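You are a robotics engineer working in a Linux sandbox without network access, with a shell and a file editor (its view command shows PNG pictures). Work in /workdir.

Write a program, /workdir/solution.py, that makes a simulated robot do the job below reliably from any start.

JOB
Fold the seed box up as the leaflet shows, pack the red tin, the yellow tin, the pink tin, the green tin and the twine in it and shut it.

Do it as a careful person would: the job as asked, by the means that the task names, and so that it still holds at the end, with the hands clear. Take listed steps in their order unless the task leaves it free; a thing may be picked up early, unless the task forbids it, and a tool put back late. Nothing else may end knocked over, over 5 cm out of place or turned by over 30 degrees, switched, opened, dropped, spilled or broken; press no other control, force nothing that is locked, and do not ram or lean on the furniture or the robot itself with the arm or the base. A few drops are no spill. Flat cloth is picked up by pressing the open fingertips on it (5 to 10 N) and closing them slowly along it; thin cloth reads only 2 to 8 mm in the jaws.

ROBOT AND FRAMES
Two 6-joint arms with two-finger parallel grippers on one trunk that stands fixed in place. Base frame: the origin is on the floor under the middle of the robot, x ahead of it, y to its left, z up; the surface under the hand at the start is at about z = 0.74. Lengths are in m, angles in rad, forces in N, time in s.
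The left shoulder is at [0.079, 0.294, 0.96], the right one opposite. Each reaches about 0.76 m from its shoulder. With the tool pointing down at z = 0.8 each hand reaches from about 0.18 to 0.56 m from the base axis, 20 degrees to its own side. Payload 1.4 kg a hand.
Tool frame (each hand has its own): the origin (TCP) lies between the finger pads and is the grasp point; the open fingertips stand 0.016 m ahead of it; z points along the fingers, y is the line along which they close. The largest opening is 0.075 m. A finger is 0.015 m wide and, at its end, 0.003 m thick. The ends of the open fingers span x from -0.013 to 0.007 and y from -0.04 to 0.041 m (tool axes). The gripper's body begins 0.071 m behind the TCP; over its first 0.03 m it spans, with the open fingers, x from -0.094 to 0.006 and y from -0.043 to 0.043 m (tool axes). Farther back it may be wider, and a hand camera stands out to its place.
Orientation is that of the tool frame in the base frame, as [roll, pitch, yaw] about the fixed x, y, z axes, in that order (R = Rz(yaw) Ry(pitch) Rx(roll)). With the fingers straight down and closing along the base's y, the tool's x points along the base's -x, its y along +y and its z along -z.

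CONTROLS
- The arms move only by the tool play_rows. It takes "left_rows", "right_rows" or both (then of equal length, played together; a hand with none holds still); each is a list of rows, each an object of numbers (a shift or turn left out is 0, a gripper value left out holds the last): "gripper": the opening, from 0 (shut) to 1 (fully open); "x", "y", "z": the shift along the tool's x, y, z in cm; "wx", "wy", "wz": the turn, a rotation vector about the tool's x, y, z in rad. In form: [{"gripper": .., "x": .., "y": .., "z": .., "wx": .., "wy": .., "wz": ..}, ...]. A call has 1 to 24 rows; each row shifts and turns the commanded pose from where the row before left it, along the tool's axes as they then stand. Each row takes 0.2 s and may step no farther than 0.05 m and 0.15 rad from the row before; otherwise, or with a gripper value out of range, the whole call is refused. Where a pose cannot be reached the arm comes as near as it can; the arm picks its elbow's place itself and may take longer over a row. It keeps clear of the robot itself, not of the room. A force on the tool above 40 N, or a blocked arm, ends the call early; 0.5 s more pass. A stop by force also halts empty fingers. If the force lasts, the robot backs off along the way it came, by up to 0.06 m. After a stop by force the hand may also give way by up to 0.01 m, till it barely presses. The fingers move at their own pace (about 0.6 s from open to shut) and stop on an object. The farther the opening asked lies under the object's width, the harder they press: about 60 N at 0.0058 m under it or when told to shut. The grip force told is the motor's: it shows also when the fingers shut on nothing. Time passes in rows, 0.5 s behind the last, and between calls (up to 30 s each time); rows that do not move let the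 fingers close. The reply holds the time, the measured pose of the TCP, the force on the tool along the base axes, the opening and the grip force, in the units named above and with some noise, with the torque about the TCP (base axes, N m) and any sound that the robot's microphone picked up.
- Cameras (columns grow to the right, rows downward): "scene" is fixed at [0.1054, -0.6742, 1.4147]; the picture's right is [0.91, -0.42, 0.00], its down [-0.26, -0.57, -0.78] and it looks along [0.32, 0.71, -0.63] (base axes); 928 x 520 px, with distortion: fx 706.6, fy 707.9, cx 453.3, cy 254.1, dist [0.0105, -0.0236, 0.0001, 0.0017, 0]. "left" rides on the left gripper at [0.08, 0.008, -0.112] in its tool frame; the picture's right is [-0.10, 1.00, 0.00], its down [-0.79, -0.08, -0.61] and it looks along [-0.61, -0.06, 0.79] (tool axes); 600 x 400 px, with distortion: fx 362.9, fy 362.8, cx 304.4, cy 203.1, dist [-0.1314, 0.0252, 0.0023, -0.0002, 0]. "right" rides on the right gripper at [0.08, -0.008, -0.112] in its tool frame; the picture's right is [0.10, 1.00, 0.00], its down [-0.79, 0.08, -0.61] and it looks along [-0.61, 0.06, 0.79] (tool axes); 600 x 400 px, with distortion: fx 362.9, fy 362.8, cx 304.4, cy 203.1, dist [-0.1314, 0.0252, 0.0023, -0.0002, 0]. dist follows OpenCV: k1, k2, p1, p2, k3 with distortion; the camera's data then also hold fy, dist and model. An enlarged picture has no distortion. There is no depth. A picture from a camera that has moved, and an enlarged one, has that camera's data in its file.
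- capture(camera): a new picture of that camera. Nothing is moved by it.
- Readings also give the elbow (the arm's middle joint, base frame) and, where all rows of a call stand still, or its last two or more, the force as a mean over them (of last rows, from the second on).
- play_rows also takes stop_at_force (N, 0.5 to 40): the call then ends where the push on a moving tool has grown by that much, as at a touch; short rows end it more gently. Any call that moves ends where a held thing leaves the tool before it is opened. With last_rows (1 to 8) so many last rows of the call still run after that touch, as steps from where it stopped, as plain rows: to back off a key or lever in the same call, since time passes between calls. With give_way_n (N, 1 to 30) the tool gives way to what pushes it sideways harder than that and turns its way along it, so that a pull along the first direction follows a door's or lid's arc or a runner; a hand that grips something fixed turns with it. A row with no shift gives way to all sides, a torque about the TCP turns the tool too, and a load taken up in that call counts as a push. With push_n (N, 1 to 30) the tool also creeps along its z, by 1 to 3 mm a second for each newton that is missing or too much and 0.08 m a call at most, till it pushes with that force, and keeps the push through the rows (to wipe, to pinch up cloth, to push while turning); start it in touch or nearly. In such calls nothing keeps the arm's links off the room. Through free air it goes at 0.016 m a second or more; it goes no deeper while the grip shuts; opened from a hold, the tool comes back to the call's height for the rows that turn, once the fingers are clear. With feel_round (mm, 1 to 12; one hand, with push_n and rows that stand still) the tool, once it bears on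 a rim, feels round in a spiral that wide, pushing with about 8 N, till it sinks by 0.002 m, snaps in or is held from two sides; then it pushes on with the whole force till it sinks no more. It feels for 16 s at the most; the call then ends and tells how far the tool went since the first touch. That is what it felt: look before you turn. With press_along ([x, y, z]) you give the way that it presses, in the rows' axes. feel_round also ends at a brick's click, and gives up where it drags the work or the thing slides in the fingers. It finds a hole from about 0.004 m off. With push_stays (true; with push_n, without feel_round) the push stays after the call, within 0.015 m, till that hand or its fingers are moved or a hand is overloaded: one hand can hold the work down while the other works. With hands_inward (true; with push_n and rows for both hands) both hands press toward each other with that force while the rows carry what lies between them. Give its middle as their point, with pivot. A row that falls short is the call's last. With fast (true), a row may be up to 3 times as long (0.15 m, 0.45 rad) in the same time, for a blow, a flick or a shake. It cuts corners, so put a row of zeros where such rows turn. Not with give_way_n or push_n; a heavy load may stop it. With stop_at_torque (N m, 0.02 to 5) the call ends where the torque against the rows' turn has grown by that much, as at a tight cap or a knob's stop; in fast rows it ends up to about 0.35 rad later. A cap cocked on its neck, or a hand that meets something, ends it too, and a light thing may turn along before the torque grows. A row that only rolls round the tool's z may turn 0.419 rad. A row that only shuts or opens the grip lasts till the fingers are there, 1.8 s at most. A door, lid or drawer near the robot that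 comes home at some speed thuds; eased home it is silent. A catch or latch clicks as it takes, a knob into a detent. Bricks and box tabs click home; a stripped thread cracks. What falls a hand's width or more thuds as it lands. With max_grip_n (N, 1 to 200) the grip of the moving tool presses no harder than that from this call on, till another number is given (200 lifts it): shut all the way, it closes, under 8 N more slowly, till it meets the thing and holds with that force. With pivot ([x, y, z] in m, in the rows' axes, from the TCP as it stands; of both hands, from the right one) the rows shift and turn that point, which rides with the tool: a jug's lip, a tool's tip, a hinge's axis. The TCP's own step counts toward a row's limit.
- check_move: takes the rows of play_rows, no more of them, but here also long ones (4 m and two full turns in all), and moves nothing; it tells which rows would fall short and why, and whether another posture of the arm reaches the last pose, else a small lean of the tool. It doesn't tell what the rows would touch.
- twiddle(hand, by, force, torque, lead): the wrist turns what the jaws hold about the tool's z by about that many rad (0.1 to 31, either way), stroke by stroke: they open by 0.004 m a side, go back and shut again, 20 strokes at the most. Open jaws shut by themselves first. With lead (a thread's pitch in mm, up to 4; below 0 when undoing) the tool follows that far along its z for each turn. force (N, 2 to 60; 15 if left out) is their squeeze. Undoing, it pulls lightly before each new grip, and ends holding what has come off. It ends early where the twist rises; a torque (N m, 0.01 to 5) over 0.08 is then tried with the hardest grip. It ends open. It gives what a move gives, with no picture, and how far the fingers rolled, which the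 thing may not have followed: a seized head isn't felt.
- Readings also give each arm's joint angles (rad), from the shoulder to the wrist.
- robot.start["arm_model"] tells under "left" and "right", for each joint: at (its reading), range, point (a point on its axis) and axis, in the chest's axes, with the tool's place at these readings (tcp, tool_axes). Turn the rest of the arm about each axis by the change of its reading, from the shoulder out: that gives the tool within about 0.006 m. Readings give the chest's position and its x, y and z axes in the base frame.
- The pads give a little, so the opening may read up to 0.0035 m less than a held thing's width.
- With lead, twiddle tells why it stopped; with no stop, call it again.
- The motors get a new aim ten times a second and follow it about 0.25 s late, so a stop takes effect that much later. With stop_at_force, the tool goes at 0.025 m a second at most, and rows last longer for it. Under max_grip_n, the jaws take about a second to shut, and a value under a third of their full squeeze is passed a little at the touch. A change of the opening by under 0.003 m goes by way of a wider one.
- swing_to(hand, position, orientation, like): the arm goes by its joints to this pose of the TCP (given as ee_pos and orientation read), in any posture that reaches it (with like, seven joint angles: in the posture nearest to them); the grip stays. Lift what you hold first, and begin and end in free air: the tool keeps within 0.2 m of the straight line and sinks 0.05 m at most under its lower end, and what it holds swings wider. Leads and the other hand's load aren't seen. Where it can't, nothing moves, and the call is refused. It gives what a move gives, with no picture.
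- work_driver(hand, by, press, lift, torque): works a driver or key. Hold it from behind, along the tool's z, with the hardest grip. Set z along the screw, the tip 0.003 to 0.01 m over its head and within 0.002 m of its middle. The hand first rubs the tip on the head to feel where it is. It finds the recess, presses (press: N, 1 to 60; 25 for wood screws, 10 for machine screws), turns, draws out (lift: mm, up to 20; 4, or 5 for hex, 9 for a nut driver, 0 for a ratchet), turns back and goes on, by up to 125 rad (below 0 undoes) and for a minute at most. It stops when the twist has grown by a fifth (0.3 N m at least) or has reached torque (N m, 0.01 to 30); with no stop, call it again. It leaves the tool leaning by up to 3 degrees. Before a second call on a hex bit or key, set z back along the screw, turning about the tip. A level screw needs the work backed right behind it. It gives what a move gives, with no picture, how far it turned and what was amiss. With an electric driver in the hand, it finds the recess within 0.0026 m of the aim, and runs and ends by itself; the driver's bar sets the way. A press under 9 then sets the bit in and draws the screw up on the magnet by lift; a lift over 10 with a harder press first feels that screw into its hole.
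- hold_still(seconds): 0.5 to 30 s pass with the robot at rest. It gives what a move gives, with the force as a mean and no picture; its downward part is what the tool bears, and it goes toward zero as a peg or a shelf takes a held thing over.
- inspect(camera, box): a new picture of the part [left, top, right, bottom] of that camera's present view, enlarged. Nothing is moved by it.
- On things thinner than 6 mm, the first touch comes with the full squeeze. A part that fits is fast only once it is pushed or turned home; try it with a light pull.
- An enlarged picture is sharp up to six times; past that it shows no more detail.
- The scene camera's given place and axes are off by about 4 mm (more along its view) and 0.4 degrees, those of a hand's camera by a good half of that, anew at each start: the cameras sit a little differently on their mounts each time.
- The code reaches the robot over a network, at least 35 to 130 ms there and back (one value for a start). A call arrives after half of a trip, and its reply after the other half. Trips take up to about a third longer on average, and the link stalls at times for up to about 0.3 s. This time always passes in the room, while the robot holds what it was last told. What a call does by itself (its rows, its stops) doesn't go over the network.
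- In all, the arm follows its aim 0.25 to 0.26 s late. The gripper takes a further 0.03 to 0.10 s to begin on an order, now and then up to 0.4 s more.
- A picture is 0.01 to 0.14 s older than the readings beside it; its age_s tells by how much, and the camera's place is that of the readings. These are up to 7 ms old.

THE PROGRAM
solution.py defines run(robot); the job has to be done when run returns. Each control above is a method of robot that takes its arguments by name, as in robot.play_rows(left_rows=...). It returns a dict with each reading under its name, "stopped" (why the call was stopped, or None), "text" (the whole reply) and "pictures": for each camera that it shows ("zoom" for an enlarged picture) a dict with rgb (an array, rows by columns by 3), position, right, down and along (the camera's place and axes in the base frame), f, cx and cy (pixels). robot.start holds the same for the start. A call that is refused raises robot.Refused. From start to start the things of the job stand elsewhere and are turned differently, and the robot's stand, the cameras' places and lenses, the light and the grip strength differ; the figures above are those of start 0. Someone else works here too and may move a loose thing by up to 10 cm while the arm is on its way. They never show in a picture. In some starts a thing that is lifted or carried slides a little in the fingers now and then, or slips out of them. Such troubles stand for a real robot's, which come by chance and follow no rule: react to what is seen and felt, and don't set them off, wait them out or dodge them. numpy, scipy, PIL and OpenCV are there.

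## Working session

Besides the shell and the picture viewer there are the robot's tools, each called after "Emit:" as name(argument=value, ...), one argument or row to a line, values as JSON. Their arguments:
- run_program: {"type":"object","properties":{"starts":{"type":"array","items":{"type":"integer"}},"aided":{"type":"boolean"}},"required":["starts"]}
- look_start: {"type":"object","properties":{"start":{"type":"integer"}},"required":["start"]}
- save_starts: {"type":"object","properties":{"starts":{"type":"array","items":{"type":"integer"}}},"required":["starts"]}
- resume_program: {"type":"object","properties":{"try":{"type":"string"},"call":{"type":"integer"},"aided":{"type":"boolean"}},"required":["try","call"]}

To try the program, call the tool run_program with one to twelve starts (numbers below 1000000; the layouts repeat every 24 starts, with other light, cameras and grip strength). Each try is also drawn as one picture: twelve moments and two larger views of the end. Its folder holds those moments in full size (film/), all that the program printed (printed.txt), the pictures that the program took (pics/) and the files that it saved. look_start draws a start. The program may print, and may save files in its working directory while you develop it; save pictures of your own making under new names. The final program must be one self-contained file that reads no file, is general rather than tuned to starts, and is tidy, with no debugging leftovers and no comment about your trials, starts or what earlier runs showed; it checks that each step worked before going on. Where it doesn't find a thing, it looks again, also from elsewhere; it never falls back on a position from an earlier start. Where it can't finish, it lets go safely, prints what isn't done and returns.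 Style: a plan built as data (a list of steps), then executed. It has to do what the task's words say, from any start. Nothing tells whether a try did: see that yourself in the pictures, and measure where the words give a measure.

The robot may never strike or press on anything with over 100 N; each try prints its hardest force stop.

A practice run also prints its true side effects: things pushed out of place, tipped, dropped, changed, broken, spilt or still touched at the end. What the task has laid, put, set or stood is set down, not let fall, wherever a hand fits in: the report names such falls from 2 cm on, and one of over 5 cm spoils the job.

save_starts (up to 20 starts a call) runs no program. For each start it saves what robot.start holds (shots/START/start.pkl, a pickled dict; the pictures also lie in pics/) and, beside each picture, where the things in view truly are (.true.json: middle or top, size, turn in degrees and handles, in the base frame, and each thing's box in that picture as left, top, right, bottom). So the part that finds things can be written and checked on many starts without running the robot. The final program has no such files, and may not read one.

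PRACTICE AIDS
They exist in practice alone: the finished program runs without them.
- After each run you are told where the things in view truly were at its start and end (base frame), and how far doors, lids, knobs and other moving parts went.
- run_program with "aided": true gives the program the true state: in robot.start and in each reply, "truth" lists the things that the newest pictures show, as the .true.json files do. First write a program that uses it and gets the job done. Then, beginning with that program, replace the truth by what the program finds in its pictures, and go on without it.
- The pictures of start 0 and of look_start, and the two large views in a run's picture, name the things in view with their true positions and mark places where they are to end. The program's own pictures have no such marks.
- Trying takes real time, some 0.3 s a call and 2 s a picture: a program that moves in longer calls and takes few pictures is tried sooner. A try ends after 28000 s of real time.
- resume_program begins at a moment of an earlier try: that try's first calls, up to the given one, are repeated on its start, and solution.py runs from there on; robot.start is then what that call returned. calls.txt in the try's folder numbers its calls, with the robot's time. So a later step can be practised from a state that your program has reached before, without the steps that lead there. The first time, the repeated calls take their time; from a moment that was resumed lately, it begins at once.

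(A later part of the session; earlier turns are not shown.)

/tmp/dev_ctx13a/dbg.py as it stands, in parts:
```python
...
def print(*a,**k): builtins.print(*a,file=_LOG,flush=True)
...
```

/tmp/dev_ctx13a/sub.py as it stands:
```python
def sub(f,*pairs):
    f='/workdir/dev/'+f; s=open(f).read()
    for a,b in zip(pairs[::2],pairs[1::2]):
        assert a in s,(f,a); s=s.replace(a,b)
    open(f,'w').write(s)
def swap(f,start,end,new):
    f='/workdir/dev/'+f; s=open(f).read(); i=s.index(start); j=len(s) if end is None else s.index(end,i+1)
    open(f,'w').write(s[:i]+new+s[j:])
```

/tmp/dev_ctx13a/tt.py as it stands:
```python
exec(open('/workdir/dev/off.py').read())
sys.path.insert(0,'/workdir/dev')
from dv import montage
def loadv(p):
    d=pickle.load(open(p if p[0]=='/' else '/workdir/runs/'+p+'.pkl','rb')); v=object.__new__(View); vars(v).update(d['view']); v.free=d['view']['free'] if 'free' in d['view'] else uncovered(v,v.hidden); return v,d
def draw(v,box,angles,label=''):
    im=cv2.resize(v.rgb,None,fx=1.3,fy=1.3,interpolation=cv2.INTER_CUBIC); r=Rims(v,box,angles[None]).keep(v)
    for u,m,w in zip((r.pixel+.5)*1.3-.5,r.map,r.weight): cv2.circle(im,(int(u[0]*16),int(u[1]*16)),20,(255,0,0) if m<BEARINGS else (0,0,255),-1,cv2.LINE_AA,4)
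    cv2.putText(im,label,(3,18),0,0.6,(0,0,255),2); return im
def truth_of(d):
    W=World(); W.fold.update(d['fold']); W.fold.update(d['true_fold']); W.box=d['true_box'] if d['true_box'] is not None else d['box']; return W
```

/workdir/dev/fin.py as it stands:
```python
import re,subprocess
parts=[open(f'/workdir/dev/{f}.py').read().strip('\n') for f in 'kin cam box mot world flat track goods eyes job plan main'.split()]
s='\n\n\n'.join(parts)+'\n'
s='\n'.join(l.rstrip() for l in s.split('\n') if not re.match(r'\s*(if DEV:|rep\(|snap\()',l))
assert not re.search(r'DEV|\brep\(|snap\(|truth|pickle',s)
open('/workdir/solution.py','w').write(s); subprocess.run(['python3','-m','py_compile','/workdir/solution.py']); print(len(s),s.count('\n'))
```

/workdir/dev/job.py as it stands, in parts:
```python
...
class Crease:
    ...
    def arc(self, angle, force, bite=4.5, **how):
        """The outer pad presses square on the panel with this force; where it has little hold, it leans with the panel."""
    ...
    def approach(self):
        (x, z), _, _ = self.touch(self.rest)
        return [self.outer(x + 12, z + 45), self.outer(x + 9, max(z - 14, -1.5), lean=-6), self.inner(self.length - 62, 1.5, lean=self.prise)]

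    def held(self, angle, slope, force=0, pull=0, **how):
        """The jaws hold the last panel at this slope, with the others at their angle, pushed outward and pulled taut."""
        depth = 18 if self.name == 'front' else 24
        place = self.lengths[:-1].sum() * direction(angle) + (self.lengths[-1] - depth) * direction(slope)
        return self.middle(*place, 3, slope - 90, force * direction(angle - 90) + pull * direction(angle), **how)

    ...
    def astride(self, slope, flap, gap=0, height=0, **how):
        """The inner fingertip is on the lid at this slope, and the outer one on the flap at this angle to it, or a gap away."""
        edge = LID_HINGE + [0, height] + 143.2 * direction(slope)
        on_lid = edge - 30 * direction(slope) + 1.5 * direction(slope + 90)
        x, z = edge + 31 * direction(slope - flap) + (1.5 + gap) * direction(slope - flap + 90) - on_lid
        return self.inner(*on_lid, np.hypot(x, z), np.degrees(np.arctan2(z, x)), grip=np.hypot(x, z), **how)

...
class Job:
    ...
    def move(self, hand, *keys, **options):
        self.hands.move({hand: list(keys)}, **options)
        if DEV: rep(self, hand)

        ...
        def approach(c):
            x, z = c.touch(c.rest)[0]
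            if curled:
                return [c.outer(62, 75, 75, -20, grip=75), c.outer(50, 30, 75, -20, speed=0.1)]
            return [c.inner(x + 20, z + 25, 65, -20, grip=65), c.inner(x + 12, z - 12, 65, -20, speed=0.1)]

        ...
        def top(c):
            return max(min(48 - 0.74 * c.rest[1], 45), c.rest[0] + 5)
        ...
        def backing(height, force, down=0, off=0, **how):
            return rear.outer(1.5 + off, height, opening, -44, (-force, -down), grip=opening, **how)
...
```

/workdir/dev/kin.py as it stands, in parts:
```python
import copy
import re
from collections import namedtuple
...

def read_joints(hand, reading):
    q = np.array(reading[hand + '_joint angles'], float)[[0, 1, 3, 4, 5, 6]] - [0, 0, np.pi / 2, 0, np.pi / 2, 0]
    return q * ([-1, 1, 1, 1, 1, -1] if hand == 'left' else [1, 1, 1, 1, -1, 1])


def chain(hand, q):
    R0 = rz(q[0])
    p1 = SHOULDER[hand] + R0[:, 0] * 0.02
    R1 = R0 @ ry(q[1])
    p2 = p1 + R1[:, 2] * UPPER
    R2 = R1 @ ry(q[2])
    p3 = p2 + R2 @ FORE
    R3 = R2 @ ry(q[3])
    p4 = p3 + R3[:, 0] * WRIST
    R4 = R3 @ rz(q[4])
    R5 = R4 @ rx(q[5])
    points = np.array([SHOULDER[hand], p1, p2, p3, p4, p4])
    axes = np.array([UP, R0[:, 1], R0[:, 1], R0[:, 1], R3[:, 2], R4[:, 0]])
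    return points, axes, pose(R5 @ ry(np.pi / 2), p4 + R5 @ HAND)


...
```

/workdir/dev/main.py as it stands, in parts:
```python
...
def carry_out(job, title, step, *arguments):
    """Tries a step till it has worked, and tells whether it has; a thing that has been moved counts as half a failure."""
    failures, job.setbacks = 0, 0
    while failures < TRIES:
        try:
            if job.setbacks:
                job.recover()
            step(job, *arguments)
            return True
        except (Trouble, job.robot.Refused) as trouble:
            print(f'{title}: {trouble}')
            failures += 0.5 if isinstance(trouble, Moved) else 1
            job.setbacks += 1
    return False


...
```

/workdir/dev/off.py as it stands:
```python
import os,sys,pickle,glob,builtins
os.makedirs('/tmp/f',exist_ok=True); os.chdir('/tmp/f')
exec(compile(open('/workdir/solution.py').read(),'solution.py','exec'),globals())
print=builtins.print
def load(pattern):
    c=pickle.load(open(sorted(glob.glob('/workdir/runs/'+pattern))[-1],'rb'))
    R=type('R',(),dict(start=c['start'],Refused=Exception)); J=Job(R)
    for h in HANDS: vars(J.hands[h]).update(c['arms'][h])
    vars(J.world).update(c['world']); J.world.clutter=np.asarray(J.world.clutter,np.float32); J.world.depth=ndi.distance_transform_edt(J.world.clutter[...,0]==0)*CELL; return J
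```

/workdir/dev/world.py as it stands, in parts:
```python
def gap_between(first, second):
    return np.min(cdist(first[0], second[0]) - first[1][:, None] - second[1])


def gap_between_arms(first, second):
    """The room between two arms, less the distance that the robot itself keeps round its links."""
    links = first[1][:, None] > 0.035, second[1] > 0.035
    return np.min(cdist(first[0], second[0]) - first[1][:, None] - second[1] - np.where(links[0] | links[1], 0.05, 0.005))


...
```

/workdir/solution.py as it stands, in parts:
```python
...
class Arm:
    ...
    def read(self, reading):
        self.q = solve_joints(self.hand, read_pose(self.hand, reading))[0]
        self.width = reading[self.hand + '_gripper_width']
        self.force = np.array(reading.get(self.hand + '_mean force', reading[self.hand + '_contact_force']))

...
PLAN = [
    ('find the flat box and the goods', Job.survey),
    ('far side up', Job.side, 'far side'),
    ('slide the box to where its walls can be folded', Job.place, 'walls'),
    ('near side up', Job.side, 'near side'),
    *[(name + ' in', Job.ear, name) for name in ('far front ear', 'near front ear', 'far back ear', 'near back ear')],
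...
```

```bash
cd /workdir; sed -n 84,200p dev/world.py; cat dev/eyes.py
```

```text
class Router:
    """Finds ways through free air for the arms."""

    def __init__(self, hands, world):
        self.hands, self.world = hands, world

    def gap(self, arm, q, frames, other):
        shape = balls(arm, q, arm.width)
        return min(self.world.gap_to_box(shape, frames), self.world.gap_to_room(shape), gap_between_arms(shape, other),
                   np.min(shape[0][:, 2] - shape[1]) - TABLE)

    def way(self, hand, start, end, other_joints):
        """Joint places that lead an arm from start to end, clear of everything; None if none is found."""
        arm, partner = self.hands[hand], self.hands[other_hand(hand)]
        frames, other = self.world.frames(), balls(partner, other_joints, partner.width)
        ends = [(forward(hand, q), self.gap(arm, q, frames, other)) for q in (start, end)]
        if gap_between_arms(balls(arm, end, arm.width), other) < 0:
            return None

        def free(a, b):
            for s in sorted(np.linspace(0, 1, 3 + int(np.abs((b - a) * [3, 3, 3, 2, 2, 1]).max() / 0.08)), key=lambda s: abs(s - 0.5)):
                q = a + s * (b - a)
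                place = forward(hand, q)[:3, 3]
                need = min([0.03] + [gap - 0.002 + 0.15 * np.linalg.norm(place - T[:3, 3]) for T, gap in ends])
                if self.gap(arm, q, frames, other) < need:
                    return False
            return True

        def raised(q, height):
            T = forward(hand, q)
            inward = (SHOULDER[hand] - T[:3, 3]) * [1, 1, 0]
            for share in (0, 0.1, 0.2):
                joints, room = solve_joints(hand, pose(T[:3, :3], T[:3, 3] + height * UP + share * inward))
                if room > 0:
                    return joints
            return q
        if free(start, end):
            return [end]
        lifts = [(raised(start, h), raised(end, h)) for h in (0.04, 0.09, 0.16)]
        for a, b in lifts:
            for places in ([b], [a], [a, b]):
                if all(map(free, [start] + places, places + [end])):
                    return places + [end]
        outs = [a for a, _ in lifts if free(start, a)][-1:]
        ins = [b for _, b in lifts if free(b, end)][-1:]
        chance = np.random.default_rng(0)
        for n in range(80):
            via = (start + end) / 2 + chance.random() * (resting_joints(hand) - (start + end) / 2) + chance.normal(0, 0.3, 6)
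            via = np.clip(via, Q_LOW + 0.2, Q_HIGH - 0.2)
            if solve_joints(hand, forward(hand, via))[1] > 0.1 and self.gap(arm, via, frames, other) > 0.03:
                a, b = (outs if n % 2 else []), (ins if n % 4 < 2 else [])
                if free(([start] + a)[-1], via) and free(via, (b + [end])[0]):
                    return a + [via] + b + [end]
        return None

    def go(self, **targets):
        """Brings hands to poses (None: to rest), one after the other; a hand without a target steps aside if need be."""
        goals = {h: resting_joints(h) if T is None else self.hands[h].joints(T)[0] for h, T in targets.items()}
        moves = list(goals.items())
        rests = [(h, resting_joints(h)) for h in HANDS]
        orders = [moves, moves[::-1]] + [[r] + m for r in rests for m in (moves, moves[::-1])] + [rests + moves, rests[::-1] + moves]
        for order in orders:
            places, legs = {h: self.hands[h].aim for h in HANDS}, []
            for hand, q in order:
                if np.abs(q - places[hand]).max() > 0.01:
                    legs.append((hand, self.way(hand, places[hand], q, places[other_hand(hand)])))
                    places[hand] = q
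                    if legs[-1][1] is None:
                        break
            else:
                for hand, way in legs:
                    self.hands.travel(hand, way)
                return
        raise Trouble('no free way for the arms')
class Moved(Trouble):
    """A thing is not where it was."""


class Eyes:
    """Takes pictures with the hands' cameras and keeps the world up to date from them."""

    def __init__(self, robot, hands, world, router):
        self.robot, self.hands, self.world, self.router = robot, hands, world, router
        self.lenses = {h: View(robot.start['pictures'][h]) for h in HANDS}
        self.mounts = {h: inverse(read_pose(h, robot.start)) @ self.lenses[h].T for h in HANDS}
        self.chance = np.random.default_rng(1)

    def outlook(self, hand, q):
        """What a hand's camera would have in view with the arm's joints at q."""
        arm, view = self.hands[hand], copy.copy(self.lenses[hand])
        view.posture = hand, q, arm.side.copy(), self.mounts[hand]
        view.T = camera_pose(*view.posture, arm.error)
        view.free = uncovered(view, [balls(a, q if a is arm else a.q, a.width) for a in self.hands.arm.values()])
        return view

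    def picture(self, hand):
        reply = self.robot.capture(camera=hand)
        taken = View(reply['pictures'][hand])
        view = self.outlook(hand, solve_joints(hand, taken.T @ inverse(self.mounts[hand]))[0])
        view.rgb = taken.rgb
        if DEV: keep(self, view, reply)
        return view

    def viewpoint(self, hand, target, R, distance):
        """The joints with which the camera has the target in the free, upper half of its picture; None if there is no room."""
        arm, partner = self.hands[hand], self.hands[other_hand(hand)]
        q, reach = arm.joints(pose(R, target - R @ apply(self.mounts[hand], distance * unit([0, -0.25, 1]))))
        if reach > 0.1 and self.router.gap(arm, q, self.world.frames(), balls(partner, partner.q, partner.width)) > 0.025:
            return q
        return None

    def viewpoints(self, hand, target, scatter, distances, count):
        """Viewpoints drawn by chance, half of them with the hand turned much as it is now."""
        found, draw = [], self.chance.uniform
        for n in range(12 * count):
            R = attitude(draw(-130, 130), draw(-25, 25), draw(-25, 25)) if n % 2 else from_rotvec(draw(-0.6, 0.6, 3)) @ self.hands[hand].T[:3, :3]
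            q = self.viewpoint(hand, target + draw(-1, 1, 3) * scatter, R, draw(*distances)) if R[2, 2] < -0.7 else None
            if q is not None and forward(hand, q)[2, 3] > TABLE + 0.5 * distances[0]:
                found.append(q)
            if len(found) == count:
                break
        return found

    def go_to_first(self, hand, choices):
        """Takes the hand to the first of these joint places that a free way leads to, and leaves the other hand alone."""
        for q in choices[:6]:
            way = self.router.way(hand, self.hands[hand].aim, q, self.hands[other_hand(hand)].q)
            if way:
                with suppress(Short):
                    self.hands.travel(hand, way)
                    return True
        return False

    def track(self, hand, unsure, wide, most=3):
        """The fit to as many pictures, each from where it tells most, as it takes to be sure; None if nothing fits."""
        tracker, arm, fit = Tracker(self.world, unsure), self.hands[hand], None
        for count in range(most):
            if count or wide or most > 1 and tracker.doubts([self.outlook(hand, arm.q)])[0] > 0.03:
                _, panels, corners = tracker.corners(tracker.box, tracker.angles)
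                target = corners[panels == panels[-1]].mean(0) * 0.7 + corners[panels == 0].mean(0) * 0.3
                choices = self.viewpoints(hand, target, np.array([0.05, 0.05, 0]), (0.28, 0.36) if wide else (0.17, 0.3), 24)
                costs = tracker.doubts([self.outlook(hand, q) for q in choices]) * [1 + 0.1 * np.abs(q - arm.q).max() for q in choices]
                if not self.go_to_first(hand, [choices[k] for k in np.argsort(costs)]) and count:
                    break
            tracker.add(self.picture(hand))
            fit, lead = tracker.fit(wide and tracker.box is self.world.box)
            if fit.share > 0.65:
                tracker.box, tracker.angles = fit.box, fit.angles
            doubt = tracker.doubts([None])[0]
            if DEV: print(f'  view {count} {"wide" * wide} share {fit.share:.2f} score {fit.score:.0f} lead {lead:.0f} doubt {1000 * doubt:.1f}', {short(n): round(fit.angles[NAMES.index(n)]) for n in unsure})
            if fit.share > 0.8 and lead > 8 and doubt < 0.003 and count >= bool(unsure):
                break
        return fit if fit.share > 0.72 and fit.score > 0 and doubt < 0.008 else None

    def accept(self, fit):
        change = inverse(self.world.box) @ fit.box
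        self.world.box, self.world.fold = fit.box, dict(zip(NAMES, fit.angles))
        if DEV: report_look(self)
        if np.linalg.norm(change[:2, 3]) > 0.015 or abs(yaw_of(change)) > 0.1:
            raise Moved('the box has shifted')

    def look(self, hand, expected=None, back=True):
        """Finds the box's place, and the angles of the panels that are expected to have changed."""
        arm, unsure = self.hands[hand], list(expected or ())
        self.world.fold.update(expected or {})
        home, fits = arm.aim - PLAY * arm.side, []
        for wide in (False, True, True):
            fits += filter(None, [self.track(hand, unsure, wide)])
            if any(fit.share > 0.8 for fit in fits):
                break
            carriers = CARRIES[:, [NAMES.index(name) for name in unsure]].any(1)
            unsure = [name for name in np.array(NAMES)[carriers] if name not in ('floor', 'top')]
        if not fits:
            raise Trouble('the box does not look as expected')
        self.accept(max(fits, key=lambda fit: fit.share))
        if back and np.abs(arm.aim - home).max() > 0.02 and not self.go_to_first(hand, [home]):
            raise Trouble('no free way back to the work')

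    def first_look(self, hand, x, y, yaw):
        """The flat blank's place as one picture from above shows it, or None."""
        self.router.go(**{hand: at_tip(attitude(yaw, -12), [x, y, 0.97]), other_hand(hand): None})
        view = self.picture(hand)
        box = search_blank(view)
        placed = place_camera(view, box)
        return placed and view.T @ inverse(placed[0])

    def spread_viewpoints(self, hand, count):
        """Views of the blank in postures as unlike each other as the arm allows."""
        found, draw = [], self.chance.uniform
        for _ in range(600):
            target = apply(self.world.box, [draw(-0.06, 0.06), draw(-0.2, 0.1), 0])
            q = self.viewpoint(hand, target, attitude(draw(-130, 130), draw(-25, 20), draw(-25, 25)), draw(0.22, 0.3))
            if q is not None and forward(hand, q)[2, 3] > TABLE + 0.13 and solve_joints(hand, forward(hand, q))[1] > 0.17:
                found.append(q)
        chosen = found[:1]
        while len(chosen) < min(count, len(found)):
            chosen.append(max(found, key=lambda q: min(np.linalg.norm((q - c) * [2, 2, 2, 1.5, 1.5, 0.6]) for c in chosen)))
        return sorted(chosen, key=lambda q: q[5])

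    def overview(self, hand, x, y, turn=0):
        """A picture of a place of the table from high above, or None where the hand cannot get there."""
        bearing = np.degrees(np.arctan2(y - SHOULDER[hand][1], x - SHOULDER[hand][0])) + turn
        choices = [self.viewpoint(hand, np.array([x, y, TABLE]), attitude(bearing, pitch), distance)
                   for distance, pitch in product((0.34, 0.3, 0.26), (-10, 0, 10, 20, 30, 45))]
        if self.go_to_first(hand, [q for q in choices if q is not None and forward(hand, q)[2, 3] > TABLE + 0.14]):
            return self.picture(hand)
        return None

    def survey(self):
        """Finds the flat blank, learns from pictures of it how the arms differ from their readings, and maps the table."""
        for place in (('left', 0.28, 0.1, 0), ('right', 0.28, -0.05, 0), ('left', 0.3, 0.25, 0), ('left', 0.35, 0.1, -60), ('right', 0.35, 0, 60)):
            first = self.first_look(*place)
            if first is not None:
                break
        else:
            raise Trouble('the flat box was not found')
        box = self.world.box = box_frame(*first[:2, 3], yaw_of(first))
        views, around = [], {'left': ((0.66, 0.05), (0.66, 0.28), (0.45, 0.45)), 'right': ((0.66, 0.0), (0.64, -0.2), (0.42, -0.3))}
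        for hand in HANDS[::-1]:
            self.router.go(**{other_hand(hand): None})
            views += [self.picture(hand) for q in self.spread_viewpoints(hand, 9) if self.go_to_first(hand, [q])]
            views += filter(None, [self.overview(hand, *spot) for spot in around[hand]])
        last = self.first_look(*place)
        if last is None or np.linalg.norm((last - first)[:2, 3]) > 0.005 or abs(yaw_of(last) - yaw_of(first)) > 0.03:
            raise Moved('the flat box has shifted')
        shots = [(view.posture, *placed) for view in views for placed in [place_camera(view, box)] if placed]
        if min(sum(shot[0][0] == hand for shot in shots) for hand in HANDS) < 5:
            raise Trouble('too few pictures show the flat box')
        errors, self.world.box = calibrate(shots, box)
        for hand in HANDS:
            self.hands[hand].error = errors[hand]
        for view in views:
            view.T = camera_pose(*view.posture, errors[view.posture[0]])
        for name in GOODS:
            sightings = list(filter(None, [spot(view, name, (0.6, 0.03, SHELF), 0.36) for view in views[9:]]))
            self.world.goods[name] = max(sightings, key=lambda s: s[1])[0] if sightings else self.search(name)
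        heights = clutter_heights(bare_table(views, self.world.box), np.array(list(self.world.goods.values())))
        self.world.furnish(heights)
        if self.world.snagged():
            towed = np.all(np.abs(apply(inverse(self.world.box), GRID)[..., :2] - [0, -0.3]) < [0.11, 0.025], -1)
            self.world.furnish(np.maximum(heights, 0.01 * towed))
        if DEV: report_survey(self, len(shots))

    def sight(self, hand, name, foot, bearing):
        """Where a thing stands, by a close look at the place where it should be, or else by a search."""
        choices = [self.viewpoint(hand, foot + 0.02 * UP, attitude(bearing, pitch), distance)
                   for pitch, distance in product((8, 18, 28), (0.21, 0.25, 0.3))]
        seen = self.go_to_first(hand, [q for q in choices if q is not None]) and spot(self.picture(hand), name, foot, 0.03)
        if DEV: report_good(self, name, seen or None)
        return seen[0] if seen else self.search(name, foot)

    def search(self, name, around=None):
        """Looks for a thing from above: where it was, then all over the table."""
        box = self.world.box[:2, 3]
        places = [(0.6, 0.15), (0.6, -0.1), box, (0.45, 0.3), (0.45, -0.2), (0.25, 0.2), (0.25, -0.1), (0.7, 0.3), (0.7, -0.2)]
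        for n, (x, y) in enumerate(([] if around is None else [around[:2]] * 3) + places):
            hand = 'right' if y < 0 else 'left'
            self.router.go(**{other_hand(hand): None})
            view = self.overview(hand, x, y, (0, 35, -35)[n % 3])
            seen = view and spot(view, name, (x, y, SHELF), 0.3)
            if seen:
                return seen[0]
        raise Trouble(f'the {name} was not found')
```

```bash
cd /workdir; cat dev/goods.py; grep -n "^def \|^class \|    def " dev/flat.py dev/track.py; python3 - <<'E'
import ast,re,collections
s=open('/workdir/solution.py').read()
t=ast.parse(s)
names=[n.name for n in ast.walk(t) if isinstance(n,(ast.FunctionDef,ast.ClassDef))]
for n in t.body:
    if isinstance(n,ast.Assign):
        for x in ast.walk(n.targets[0]):
            if isinstance(x,ast.Name): names.append(x.id)
    if isinstance(n,(ast.Import,ast.ImportFrom)): names+= [a.asname or a.name for a in n.names]
for n in set(names):
    if len(re.findall(r'\b'+re.escape(n)+r'\b',s))<2: print('unused',n)
for f in ast.walk(t):
    if isinstance(f,ast.FunctionDef):
        st={x.id for x in ast.walk(f) if isinstance(x,ast.Name) and isinstance(x.ctx,ast.Store)}|{a.arg for a in f.args.args}
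        ld={x.id for x in ast.walk(f) if isinstance(x,ast.Name) and isinstance(x.ctx,ast.Load)}
        u=st-ld-{'_','self'}
        if u: print(f.name,u)
print([ (i+1,len(l)) for i,l in enumerate(s.split('\n')) if len(l)>165])
print([l for l in s.split('\n') if 'print' in l or '#' in l])
E
```

```text
# The things to pack, in their order: height (m), width (m), and the colour of a tin's lid against its white label.
GOODS = {'red tin': (0.02, 0.043, (0.9, -0.12)), 'yellow tin': (0.02, 0.043, (0.14, -0.89)), 'pink tin': (0.02, 0.043, (0.4, 0.18)),
         'green tin': (0.02, 0.043, (-0.39, -0.63)), 'twine': (0.022, 0.04, None)}
SHELF = TABLE + 0.005


def ring_mean(image, inner, outer):
    radius = np.hypot(*np.meshgrid(*[np.arange(-outer, outer + 1)] * 2))
    ring = ((radius >= inner) & (radius <= outer + 0.3)).astype(np.float32)
    return cv2.filter2D(image, -1, ring / ring.sum(), borderType=cv2.BORDER_CONSTANT)


def ring_spread(image, inner, outer):
    spread = np.maximum(ring_mean(image ** 2, inner, outer) - ring_mean(image, inner, outer) ** 2, 0)
    return np.sqrt(spread.reshape(*image.shape[:2], -1).sum(2))


def in_sight(view, points):
    """Whether the picture shows these points from above, clear of the robot's own hands."""
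    sight = apply(inverse(view.T), points)
    distance = np.linalg.norm(sight, axis=-1)
    free = sample(view, view.free.astype(np.float32), points) > 0.99
    return free & (sight[..., 2] > 0.6 * distance) & (view.T[2, 3] - points[..., 2] > 0.35 * distance)


def spot(view, name, centre, reach):
    """The middle of a thing's foot and how clearly its top shows, searched within reach (m) of a place; or None."""
    height, _, tint = GOODS[name]
    x, y = np.meshgrid(*[np.arange(c - reach - 0.025, c + reach + 0.025, 0.001) for c in centre[:2]], indexing='ij')
    points = np.dstack([x, y, 0 * x + centre[2] + height])
    seen = in_sight(view, points[::5, ::5])
    if seen.sum() < 40:
        return None
    rows, columns = (np.flatnonzero(seen.any(axis)) for axis in (1, 0))
    points = points[5 * rows[0]:5 * rows[-1] + 5, 5 * columns[0]:5 * columns[-1] + 5]
    log = sample(view, np.log(view.rgb.astype(np.float32) + 4), points)
    colour, light = log[..., ::2] - log[..., 1:2], log.mean(2)
    if tint:
        label, size = ring_mean(colour, 0, 12), np.linalg.norm(tint)
        contrast = (ring_mean(colour, 16, 19) - label) / size
        along, aside = contrast @ unit(tint), np.abs(contrast @ (unit(tint)[::-1] * [1, -1]))
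        score = along - aside - (ring_spread(colour, 16, 19) + ring_spread(colour, 0, 12)) / size
        score *= (aside < 0.35 * along) & (np.linalg.norm(label, axis=2) < 0.35)
    else:
        darkest = cv2.erode(cv2.blur(light, (2, 2)), (np.abs(np.hypot(*np.mgrid[-9:10, -9:10]) - 8) < 1).astype(np.uint8))
        score = 2 * (darkest - ring_mean(light, 0, 2)) - 3 * ring_spread(light, 6, 16) - 5 * ring_spread(colour, 6, 16)
        score *= (ring_mean(colour, 6, 16) @ [1, -1] > 0.5) & (ring_spread(light, 6, 16) < 0.14) & (ring_spread(light, 22, 25) > 0.05)
    score = cv2.GaussianBlur((score * (ring_mean(in_sight(view, points).astype(np.float32), 0, 19) > 0.97)).astype(np.float32), (5, 5), 1)
    i, j = np.unravel_index(score.argmax(), score.shape)
    if score[i, j] < 0.2:
        return None
    near = np.s_[max(i - 3, 0):i + 4, max(j - 3, 0):j + 4]
    weight = np.maximum(score[near] - 0.8 * score[i, j], 0).ravel()
    return np.average(points[near].reshape(-1, 3), 0, weight) - height * UP, score[i, j]


def bare_table(views, box):
    """The cells of the table that some picture shows in the colour of wood or card."""
    floor = apply(box, np.stack(np.meshgrid(np.linspace(-0.08, 0.08, 9), np.linspace(-0.26, 0.1, 19), [0.0]), -1)[:, :, 0])
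    bare = GRID[..., 0] < 0.2
    for hand in HANDS:
        own = [view for view in views if view.posture[0] == hand]
        logs = [np.log(cv2.blur(view.rgb.astype(np.float32), (3, 3)) + 4) for view in own]
        card = np.median(np.concatenate([sample(view, log[..., ::2] - log[..., 1:2], floor)[in_sight(view, floor)] for view, log in zip(own, logs)]), 0)
        for view, log in zip(own, logs):
            like = np.all(np.abs(log[..., ::2] - log[..., 1:2] - card - [-0.03, 0.04]) < [0.08, 0.13], 2)
            if like.mean() > 0.02:
                like &= log.mean(2) > np.percentile(log.mean(2)[like], 75) - 0.7
                bare |= (sample(view, cv2.erode(like.astype(np.float32), np.ones((3, 3))), GRID) > 0.9) & in_sight(view, GRID)
    parts = ndi.label(ndi.binary_opening(ndi.binary_closing(np.pad(bare, 4, 'edge'), np.ones((3, 3))), np.ones((4, 4))))[0][4:-4, 4:-4]
    return parts == parts[0, 0]


def clutter_heights(bare, feet):
    """How high things may stand where the table is not bare: low round the goods, tall behind them, where the leaflet is."""
    depth = ndi.distance_transform_edt(~bare) * CELL
    distance = cdist(GRID.reshape(-1, 3)[:, :2], feet[:, :2])
    nearest, away = feet[distance.argmin(1)].reshape(GRID.shape), distance.min(1).reshape(bare.shape)
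    behind = (GRID[..., 0] > nearest[..., 0] + 0.05) & (np.abs(GRID[..., 1] - np.median(feet[:, 1])) < 0.3)
    heights = np.where(behind, np.minimum(0.01 + 2.7 * depth, 0.28), np.minimum(0.03 + depth, 0.1)) * ~bare
    return np.where(away < 0.025, 0.027, np.where(away < 0.062, 0.012 * ~bare, heights))
dev/flat.py:1:def make_marks():
dev/flat.py:24:def tones(rgb):
dev/flat.py:34:def sample(view, image, points):
dev/flat.py:40:def search_blank(view):
dev/flat.py:66:def mark_responses(view, image, box, span):
dev/flat.py:78:def nearest_peaks(offsets, response, reach):
dev/flat.py:88:def nudged(T, x):
dev/flat.py:92:def place_camera(view, box):
dev/flat.py:114:        def misses(x):
dev/flat.py:130:def camera_pose(hand, q, side, lens_mount, error):
dev/flat.py:134:def calibrate(shots, box):
dev/flat.py:138:    def unpack(x):
dev/flat.py:141:    def misses(x):
dev/track.py:9:def make_rims():
dev/track.py:31:def stacked_frames(box, angles):
dev/track.py:42:def uncovered(view, shapes):
dev/track.py:54:class Rims:
dev/track.py:57:    def __init__(self, view, box, angles, chosen=None, solid=None):
dev/track.py:84:    def keep(self, view, hidden_too=False):
dev/track.py:92:    def slopes(self, view):
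dev/track.py:99:def motions(frames, panels, places):
dev/track.py:107:def look_up(image, pixels, *first):
dev/track.py:112:def edge_maps(view):
dev/track.py:127:def evidence(view):
dev/track.py:137:class Tracker:
dev/track.py:140:    def __init__(self, world, unsure):
dev/track.py:148:    def add(self, view):
dev/track.py:156:    def corners(self, box, angles):
dev/track.py:162:    def information(self, view):
dev/track.py:167:    def doubts(self, outlooks):
dev/track.py:174:    def search_place(self, box, reach, turn, step, count):
dev/track.py:187:    def odds(self, angles, spread):
dev/track.py:192:    def score(self, box, angles, chosen, solid):
dev/track.py:199:    def search_angles(self, box):
dev/track.py:215:    def refine(self, box, angles):
dev/track.py:242:    def fit(self, wide):
unused __getitem__
unused gap_between
unused read_joints
unused run
[(1842, 177), (1959, 186), (1982, 173), (2188, 176)]
['# The blank in its own frame (mm): u across it (far side positive), v toward the front wall, w up.', "# An arm's errors: joint zeros, shift and tilt of its mount, shift and turn of its camera.", '# CARRIES[i, k]: turning crease i moves panel k.', "# The things to pack, in their order: height (m), width (m), and the colour of a tin's lid against its white label.", '# What swings up with a crease: each panel, its length (mm) and its share in the bending.', "# The finger's way behind the lid: angles of back wall and lid, distance from the hinge, opening and lean.", '# The outline of the blank with its far side up, and where fingertips go beyond it at the walls and at the lid.', "            print(f'{title}: {trouble}')", "        print('Not done: ' + '; '.join(title for title, *_ in undone) if undone else 'The box is folded, packed and shut.')"]
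```

```bash
cd /workdir; grep -n "read_joints\|gap_between(" dev/dbg.py dev/d1.py dev/off.py dev/tt.py dev/dry.py dev/fake*.py; cat dev/d1.py; cat dev/sub.py; for n in 1842 1959 1982 2188; do sed -n ${n}p solution.py; done
```

```text
def run(robot): dev_run(robot,PLAN)
def sub(f,*pairs):
    f='/workdir/dev/'+f; s=open(f).read()
    for a,b in zip(pairs[::2],pairs[1::2]):
        assert a in s,(f,a); s=s.replace(a,b)
    open(f,'w').write(s)
def swap(f,start,end,new):
    f='/workdir/dev/'+f; s=open(f).read(); i=s.index(start); j=len(s) if end is None else s.index(end,i+1)
    open(f,'w').write(s[:i]+new+s[j:])
        crease = self.get_at(self.creases('front', (0, 15, -15), (15, 22, 9, 30, 0, -15)), lambda c: c.approach() + [c.arc(20, 0), c.arc(45, 0), c.held(0, 90), c.held(98, 118)],
        crease = self.get_at(self.creases('back', (0, 25, -25)), lambda c: c.approach() + [c.arc(20, 0), c.arc(top(c), 0), c.held(56, 70), c.held(64, 68), c.held(9, 95), c.held(9, 122)],
                self.move(hand, *[crease.held(*k, speed=0.1) for k in ((56, 68, 0, 3), (48, 70, 0.5), (38, 75, 1), (26, 80, 1.5), (16, 88, 1.5), (10, 100, 2), (9, 122, 2))])
            self.hands.move({'left': [fore.astride(24, 95, push=(-1, -1), speed=0.04), fore.astride(26, flap, 6, push=(0, -1), rest=2)], 'right': [backing(43, 1)]}, loose=True)
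```

```bash
cd /workdir; cp -r dev /tmp/dev_before_068; python3 - <<'E'
exec(open('dev/sub.py').read())
swap('kin.py','def read_joints','def chain','')
swap('world.py','def gap_between(','def gap_between_arms','')
sub('kin.py','import copy\n','''"""Folds the seed box, packs the four tins and the twine in it and shuts it.

The job is the list PLAN near the end of this file. Before it stand, in this order: the arms' kinematics, the cameras,
the model of the blank, the motion of the soft arms, the room round them, the finding of the box and the goods in
pictures, and the steps of the job. Each step looks at its result and raises Trouble if it has not worked.
"""
import copy
''')
sub('job.py',
"""(15, 22, 9, 30, 0, -15)), lambda c: c.approach() + [c.arc(20, 0), c.arc(45, 0), c.held(0, 90), c.held(98, 118)],
                             spots, [{'front': 90}])""",
"""(15, 22, 9, 30, 0, -15)),
                             lambda c: c.approach() + [c.arc(20, 0), c.arc(45, 0), c.held(0, 90), c.held(98, 118)], spots, [{'front': 90}])""",
"""(0, 25, -25)), lambda c: c.approach() + [c.arc(20, 0), c.arc(top(c), 0), c.held(56, 70), c.held(64, 68), c.held(9, 95), c.held(9, 122)],
""",
"""(0, 25, -25)),
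                             lambda c: c.approach() + [c.arc(20, 0), c.arc(top(c), 0), c.held(56, 70), c.held(64, 68), c.held(9, 95), c.held(9, 122)],
""",
"""                self.move(hand, *[crease.held(*k, speed=0.1) for k in ((56, 68, 0, 3), (48, 70, 0.5), (38, 75, 1), (26, 80, 1.5), (16, 88, 1.5), (10, 100, 2), (9, 122, 2))])
""",
"""                way_down = (56, 68, 0, 3), (48, 70, 0.5), (38, 75, 1), (26, 80, 1.5), (16, 88, 1.5), (10, 100, 2), (9, 122, 2)
                self.move(hand, *[crease.held(*k, speed=0.1) for k in way_down])
""",
"""fore.astride(26, flap, 6, push=(0, -1), rest=2)], 'right': [backing(43, 1)]}, loose=True)""",
"""fore.astride(26, flap, 6, push=(0, -1), rest=2)],
                             'right': [backing(43, 1)]}, loose=True)""")
sub('main.py',"except (Trouble, job.robot.Refused) as trouble:","except (Trouble, job.robot.Refused, ValueError, IndexError) as trouble:")
E
python3 dev/fin.py; cp solution.py /tmp/final_068.py; tail -50 solution.py; grep -n "FINGER_BALLS\|^$" solution.py | wc -l; python3 -c "
import importlib.util,time
t=time.time(); s=importlib.util.spec_from_file_location('s','/workdir/solution.py'); m=importlib.util.module_from_spec(s); s.loader.exec_module(m); print(time.time()-t, len(m.PLAN))"; free -m; df -h /workdir | tail -1
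```

```text
122157 2244
        self.wait(4)
        self.hands.move({'left': [fore.flush(0, 3), fore.flush(0, rest=1), fore.middle(-22, 125, speed=0.06)],
                         'right': [backing(43, 0, rest=1), backing(50, 0, off=14), backing(110, 0, off=34)]}, loose=True)


PLAN = [
    ('find the flat box and the goods', Job.survey),
    ('far side up', Job.side, 'far side'),
    ('slide the box to where its walls can be folded', Job.place, 'walls'),
    ('near side up', Job.side, 'near side'),
    *[(name + ' in', Job.ear, name) for name in ('far front ear', 'near front ear', 'far back ear', 'near back ear')],
    ('front wall up', Job.front),
    ('inner wall rolled over the ears', Job.roll),
    ('near wing up', Job.wing, 'near wing'),
    ('slide the box to where its far wing can be folded', Job.place, 'wing'),
    ('far wing up', Job.wing, 'far wing'),
    ('slide the box to where its flap can be folded', Job.place, 'flap', 0.006),
    ('lid flap up', Job.flap),
    *[('pack the ' + name, Job.pack, name) for name in GOODS],
    ('lid over and flap tucked in', Job.shut),
]


TRIES = 6


def carry_out(job, title, step, *arguments):
    """Tries a step till it has worked, and tells whether it has; a thing that has been moved counts as half a failure."""
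    failures, job.setbacks = 0, 0
    while failures < TRIES:
        try:
            if job.setbacks:
                job.recover()
            step(job, *arguments)
            return True
        except (Trouble, job.robot.Refused, ValueError, IndexError) as trouble:
            print(f'{title}: {trouble}')
            failures += 0.5 if isinstance(trouble, Moved) else 1
            job.setbacks += 1
    return False


def run(robot):
    job, undone = Job(robot), list(PLAN)
    try:
        while undone and carry_out(job, *undone[0]):
            undone.pop(0)
    finally:
        job.leave()
        print('Not done: ' + '; '.join(title for title, *_ in undone) if undone else 'The box is folded, packed and shut.')
357
0.6359961032867432 21
               total        used        free      shared  buff/cache   available
Mem:            3987         406        3492          13         327        3580
Swap:              0           0           0
/dev/vda        252G   24G   58G  29% /
```

Emit:
run_program(
  starts=[12,13,14,15,16,17,18,19,20,21],
  aided=false,
)

```text
start 12: the program ran to its end; ended at 1362 s after 698 calls; force stops 0; side effects: none; picture: runs/068_start12/film.png
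truly, at the start (base frame, m): seed box middle [0.307, 0.129, 0.741], turned -173.0 degrees; red tin middle [0.67, -0.01, 0.755], turned -179.0 degrees; seed box inside top [0.307, 0.127, 0.743], turned -173.0 degrees; yellow tin middle [0.635, 0.046, 0.755], turned -162.0 degrees; pink tin middle [0.601, 0.102, 0.755], turned -145.0 degrees; green tin middle [0.567, 0.159, 0.755], turned -128.0 degrees; twine middle [0.532, 0.215, 0.756], turned 121.0 degrees; red sock middle [0.397, -0.465, 0.765]; dark wooden tray middle [0.328, -0.465, 0.76], turned -90.0 degrees; red sock middle [0.264, -0.469, 0.767]; seed box wall top middle [0.29, 0.259, 0.741], turned to -0.0 degrees (shut 90.0, open 0.0); seed box front wall middle [0.294, 0.231, 0.741], turned to -0.0 degrees (shut 90.0, open 0.0); seed box inner wall middle [0.287, 0.287, 0.741], turned to -0.0 degrees (shut 90.0, open 0.0); seed box left front ear middle [0.415, 0.246, 0.741], turned to -0.0 degrees (shut 90.0, open 0.0); seed box right front ear middle [0.173, 0.216, 0.741], turned to -0.0 degrees (shut 90.0, open 0.0); hand towel middle [0.34, -0.266, 0.76]
truly, at the end (base frame, m): seed box middle [0.378, 0.147, 0.741], turned -180.0 degrees; red sock middle [0.264, -0.469, 0.767]; red sock middle [0.397, -0.465, 0.765]; dark wooden tray middle [0.328, -0.465, 0.76], turned -90.0 degrees; hand towel middle [0.34, -0.266, 0.76]; seed box wall top middle [0.378, 0.22, 0.793], turned to 90.2 degrees (shut 90.0, open 0.0); green t-shirt middle [0.56, 0.44, 0.779]; seed box front wall middle [0.378, 0.223, 0.767], turned to 89.5 degrees (shut 90.0, open 0.0); seed box inner wall middle [0.378, 0.216, 0.767], turned to 89.4 degrees (shut 90.0, open 0.0); seed box lid flap middle [0.378, 0.212, 0.768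], turned to 85.5 degrees (shut 90.0, open 0.0); folded grey t-shirt middle [0.623, -0.434, 0.771], turned -89.0 degrees; folded blue t-shirt middle [0.633, -0.43, 0.75], turned -91.0 degrees; seed box right side middle [0.281, 0.146, 0.767], turned to 89.5 degrees (shut 90.0, open 0.0); seed box right lid wing middle [0.29, 0.142, 0.772], turned to 102.6 degrees (shut 90.0, open 0.0); seed box lid middle [0.378, 0.14, 0.791], turned to 93.8 degrees (shut 90.0, open 0.0)
truly, parts that move: seed box wall top turns from 90 (shut) to 0 (open) degrees: -0 at the start, -0 to 91 on the way, 90.2 at the end; seed box front wall turns from 90 (shut) to 0 (open) degrees: -0 at the start, -0.2 to 92 on the way, 89.5 at the end; seed box inner wall turns from 90 (shut) to 0 (open) degrees: -0 at the start, -0 to 122.2 on the way, 89.4 at the end; seed box left front ear turns from 90 (shut) to 0 (open) degrees: -0 at the start, -0 to 151.2 on the way, 90.2 at the end; seed box right front ear turns from 90 (shut) to 0 (open) degrees: -0 at the start, -8.6 to 151.9 on the way, 89.6 at the end; seed box back wall turns from 90 (shut) to 0 (open) degrees: -0 at the start, -2.2 to 90.5 on the way, 87.7 at the end; seed box right side turns from 90 (shut) to 0 (open) degrees: 0 at the start, 0 to 140.3 on the way, 89.5 at the end; seed box right back ear turns from 90 (shut) to 0 (open) degrees: 0 at the start, -8.8 to 149.8 on the way, 89.5 at the end
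far back ear in: the hands cannot get at the box where it lies
The box is folded, packed and shut.

start 13: the program ran to its end; ended at 281 s after 156 calls; force stops 0; side effects: none; picture: runs/068_start13/film.png
truly, at the start (base frame, m): seed box middle [0.393, 0.112, 0.741], turned 155.0 degrees; red tin middle [0.722, -0.002, 0.755], turned -45.0 degrees; seed box inside top [0.393, 0.111, 0.743], turned 155.0 degrees; yellow tin middle [0.705, -0.066, 0.755], turned -28.0 degrees; pink tin middle [0.689, -0.13, 0.755], turned -11.0 degrees; green tin middle [0.672, -0.194, 0.755], turned 6.0 degrees; twine middle [0.655, -0.258, 0.756], turned -105.0 degrees; seed box lid flap middle [0.27, -0.152, 0.741], turned to 0.0 degrees (shut 90.0, open 0.0); seed box left lid wing middle [0.409, -0.118, 0.741], turned to 0.0 degrees (shut 90.0, open 0.0); hand towel middle [0.44, -0.317, 0.76]; seed box lid middle [0.309, -0.069, 0.741], turned to -0.0 degrees (shut 90.0, open 0.0); seed box right back ear middle [0.24, 0.071, 0.741], turned to 0.0 degrees (shut 90.0, open 0.0); seed box right side middle [0.283, 0.164, 0.741], turned to -0.0 degrees (shut 90.0, open 0.0); seed box back wall middle [0.35, 0.019, 0.741], turned to -0.0 degrees (shut 90.0, open 0.0); seed box right lid wing middle [0.207, -0.024, 0.741], turned to 0.0 degrees (shut 90.0, open 0.0); seed box left back ear middle [0.461, -0.032, 0.741], turned to 0.0 degrees (shut 90.0, open 0.0)
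truly, at the end (base frame, m): seed box middle [0.401, 0.178, 0.742], turned 179.0 degrees; red tin middle [0.722, -0.002, 0.755], turned -45.0 degrees; seed box inside top [0.401, 0.176, 0.743], turned 179.0 degrees; yellow tin middle [0.705, -0.066, 0.755], turned -28.0 degrees; pink tin middle [0.689, -0.13, 0.755], turned -11.0 degrees; green tin middle [0.672, -0.194, 0.755], turned 6.0 degrees; twine middle [0.655, -0.258, 0.756], turned -105.0 degrees; red sock middle [0.364, -0.519, 0.767]; dark wooden tray middle [0.428, -0.515, 0.76], turned -90.0 degrees; seed box inner wall middle [0.404, 0.337, 0.742], turned to -0.0 degrees (shut 90.0, open 0.0); hand towel middle [0.44, -0.317, 0.76]; red sock middle [0.497, -0.515, 0.765]; seed box wall top middle [0.403, 0.309, 0.742], turned to -0.0 degrees (shut 90.0, open 0.0); seed box front wall middle [0.403, 0.28, 0.742], turned to 0.3 degrees (shut 90.0, open 0.0); seed box left front ear middle [0.504, 0.279, 0.767], turned to -5.8 degrees (shut 90.0, open 0.0); seed box right side middle [0.279, 0.18, 0.742], turned to 0.2 degrees (shut 90.0, open 0.0)
truly, parts that move: seed box lid flap turns from 90 (shut) to 0 (open) degrees: 0 at the start, 0 to 0 on the way, 0 at the end; seed box left lid wing turns from 90 (shut) to 0 (open) degrees: 0 at the start, 0 to 0 on the way, 0 at the end; seed box lid turns from 90 (shut) to 0 (open) degrees: -0 at the start, -0.1 to 0.2 on the way, 0.1 at the end; seed box right back ear turns from 90 (shut) to 0 (open) degrees: 0 at the start, 0 to 0.2 on the way, 0.2 at the end; seed box right side turns from 90 (shut) to 0 (open) degrees: -0 at the start, -0 to 0.2 on the way, 0.2 at the end; seed box back wall turns from 90 (shut) to 0 (open) degrees: -0 at the start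, -0.4 to 0.1 on the way, -0.2 at the end; seed box right lid wing turns from 90 (shut) to 0 (open) degrees: 0 at the start, 0 to 0 on the way, -0 at the end; seed box left back ear turns from 90 (shut) to 0 (open) degrees: 0 at the start, -17.9 to 0.1 on the way, -5.7 at the end
near side up: the hands cannot get at the box where it lies
near side up: the hands cannot get at the box where it lies
near side up: the hands cannot get at the box where it lies
near side up: the hands cannot get at the box where it lies
near side up: the hands cannot get at the box where it lies
near side up: the hands cannot get at the box where it lies
Not done: near side up; far front ear in; near front ear in; far back ear in; near back ear in; front wall up; inner wall rolled over the ears; near wing up; slide the box to where its far wing can be folded; far wing up; slide the box to where its flap can be folded; lid flap up; pack the red tin; pack the yellow tin; pack the pink tin; pack the green tin; pack the twine; lid over and flap tucked in

start 14: the program ran to its end; ended at 405 s after 209 calls; force stops 0; side effects: none; picture: runs/068_start14/film.png
truly, at the start (base frame, m): seed box middle [0.427, 0.164, 0.741], turned 150.0 degrees; red tin middle [0.651, -0.047, 0.755], turned 132.0 degrees; seed box inside top [0.426, 0.163, 0.743], turned 150.0 degrees; yellow tin middle [0.671, 0.016, 0.755], turned 149.0 degrees; pink tin middle [0.691, 0.079, 0.755], turned 166.0 degrees; green tin middle [0.711, 0.142, 0.755], turned -177.0 degrees; twine middle [0.731, 0.205, 0.756], turned 72.0 degrees; red sock middle [0.364, -0.469, 0.767]; dark wooden tray middle [0.428, -0.465, 0.76], turned -90.0 degrees; red sock middle [0.497, -0.465, 0.765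]; hand towel middle [0.44, -0.266, 0.76]; seed box right back ear middle [0.271, 0.138, 0.741], turned to 0.0 degrees (shut 90.0, open 0.0); seed box right side middle [0.322, 0.226, 0.741], turned to 0.0 degrees (shut 90.0, open 0.0); seed box back wall middle [0.375, 0.076, 0.741], turned to -0.0 degrees (shut 90.0, open 0.0); seed box right lid wing middle [0.229, 0.046, 0.741], turned to 0.0 degrees (shut 90.0, open 0.0); seed box right front ear middle [0.374, 0.314, 0.741], turned to -0.0 degrees (shut 90.0, open 0.0)
truly, at the end (base frame, m): seed box middle [0.399, 0.236, 0.742], turned 180.0 degrees; red tin middle [0.651, -0.047, 0.755], turned 132.0 degrees; seed box inside top [0.399, 0.234, 0.743], turned 180.0 degrees; yellow tin middle [0.671, 0.016, 0.755], turned 149.0 degrees; pink tin middle [0.691, 0.079, 0.755], turned 166.0 degrees; green tin middle [0.711, 0.142, 0.755], turned -177.0 degrees; twine middle [0.731, 0.205, 0.756], turned 72.0 degrees; red sock middle [0.364, -0.469, 0.767]; dark wooden tray middle [0.428, -0.465, 0.76], turned -90.0 degrees; seed box right front ear middle [0.277, 0.338, 0.742], turned to 0.3 degrees (shut 90.0, open 0.0); seed box inner wall middle [0.4, 0.395, 0.742], turned to -0.0 degrees (shut 90.0, open 0.0); seed box wall top middle [0.4, 0.367, 0.742], turned to -0.0 degrees (shut 90.0, open 0.0); red sock middle [0.497, -0.465, 0.765]; seed box front wall middle [0.399, 0.338, 0.742], turned to 0.0 degrees (shut 90.0, open 0.0); hand towel middle [0.44, -0.266, 0.76]; seed box left front ear middle [0.5, 0.338, 0.767], turned to -1.0 degrees (shut 90.0, open 0.0)
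truly, parts that move: seed box right back ear turns from 90 (shut) to 0 (open) degrees: 0 at the start, 0 to 0.2 on the way, 0.2 at the end; seed box right side turns from 90 (shut) to 0 (open) degrees: 0 at the start, 0 to 0.3 on the way, 0.2 at the end; seed box back wall turns from 90 (shut) to 0 (open) degrees: -0 at the start, -0.4 to 0.1 on the way, -0.1 at the end; seed box right lid wing turns from 90 (shut) to 0 (open) degrees: 0 at the start, 0 to 0 on the way, 0 at the end; seed box right front ear turns from 90 (shut) to 0 (open) degrees: -0 at the start, -0 to 0.3 on the way, 0.3 at the end; seed box lid turns from 90 (shut) to 0 (open) degrees: -0 at the start, -0.1 to 0.1 on the way, 0.1 at the end; seed box lid flap turns from 90 (shut) to 0 (open) degrees: 0 at the start, 0 to 0 on the way, 0 at the end; seed box inner wall turns from 90 (shut) to 0 (open) degrees: -0 at the start, -0 to -0 on the way, -0 at the end
near side up: the hands cannot get at the box where it lies
near side up: the hands cannot get at the box where it lies
near side up: the hands cannot get at the box where it lies
near side up: the hands cannot get at the box where it lies
near side up: the hands cannot get at the box where it lies
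near side up: the hands cannot get at the box where it lies
Not done: near side up; far front ear in; near front ear in; far back ear in; near back ear in; front wall up; inner wall rolled over the ears; near wing up; slide the box to where its far wing can be folded; far wing up; slide the box to where its flap can be folded; lid flap up; pack the red tin; pack the yellow tin; pack the pink tin; pack the green tin; pack the twine; lid over and flap tucked in

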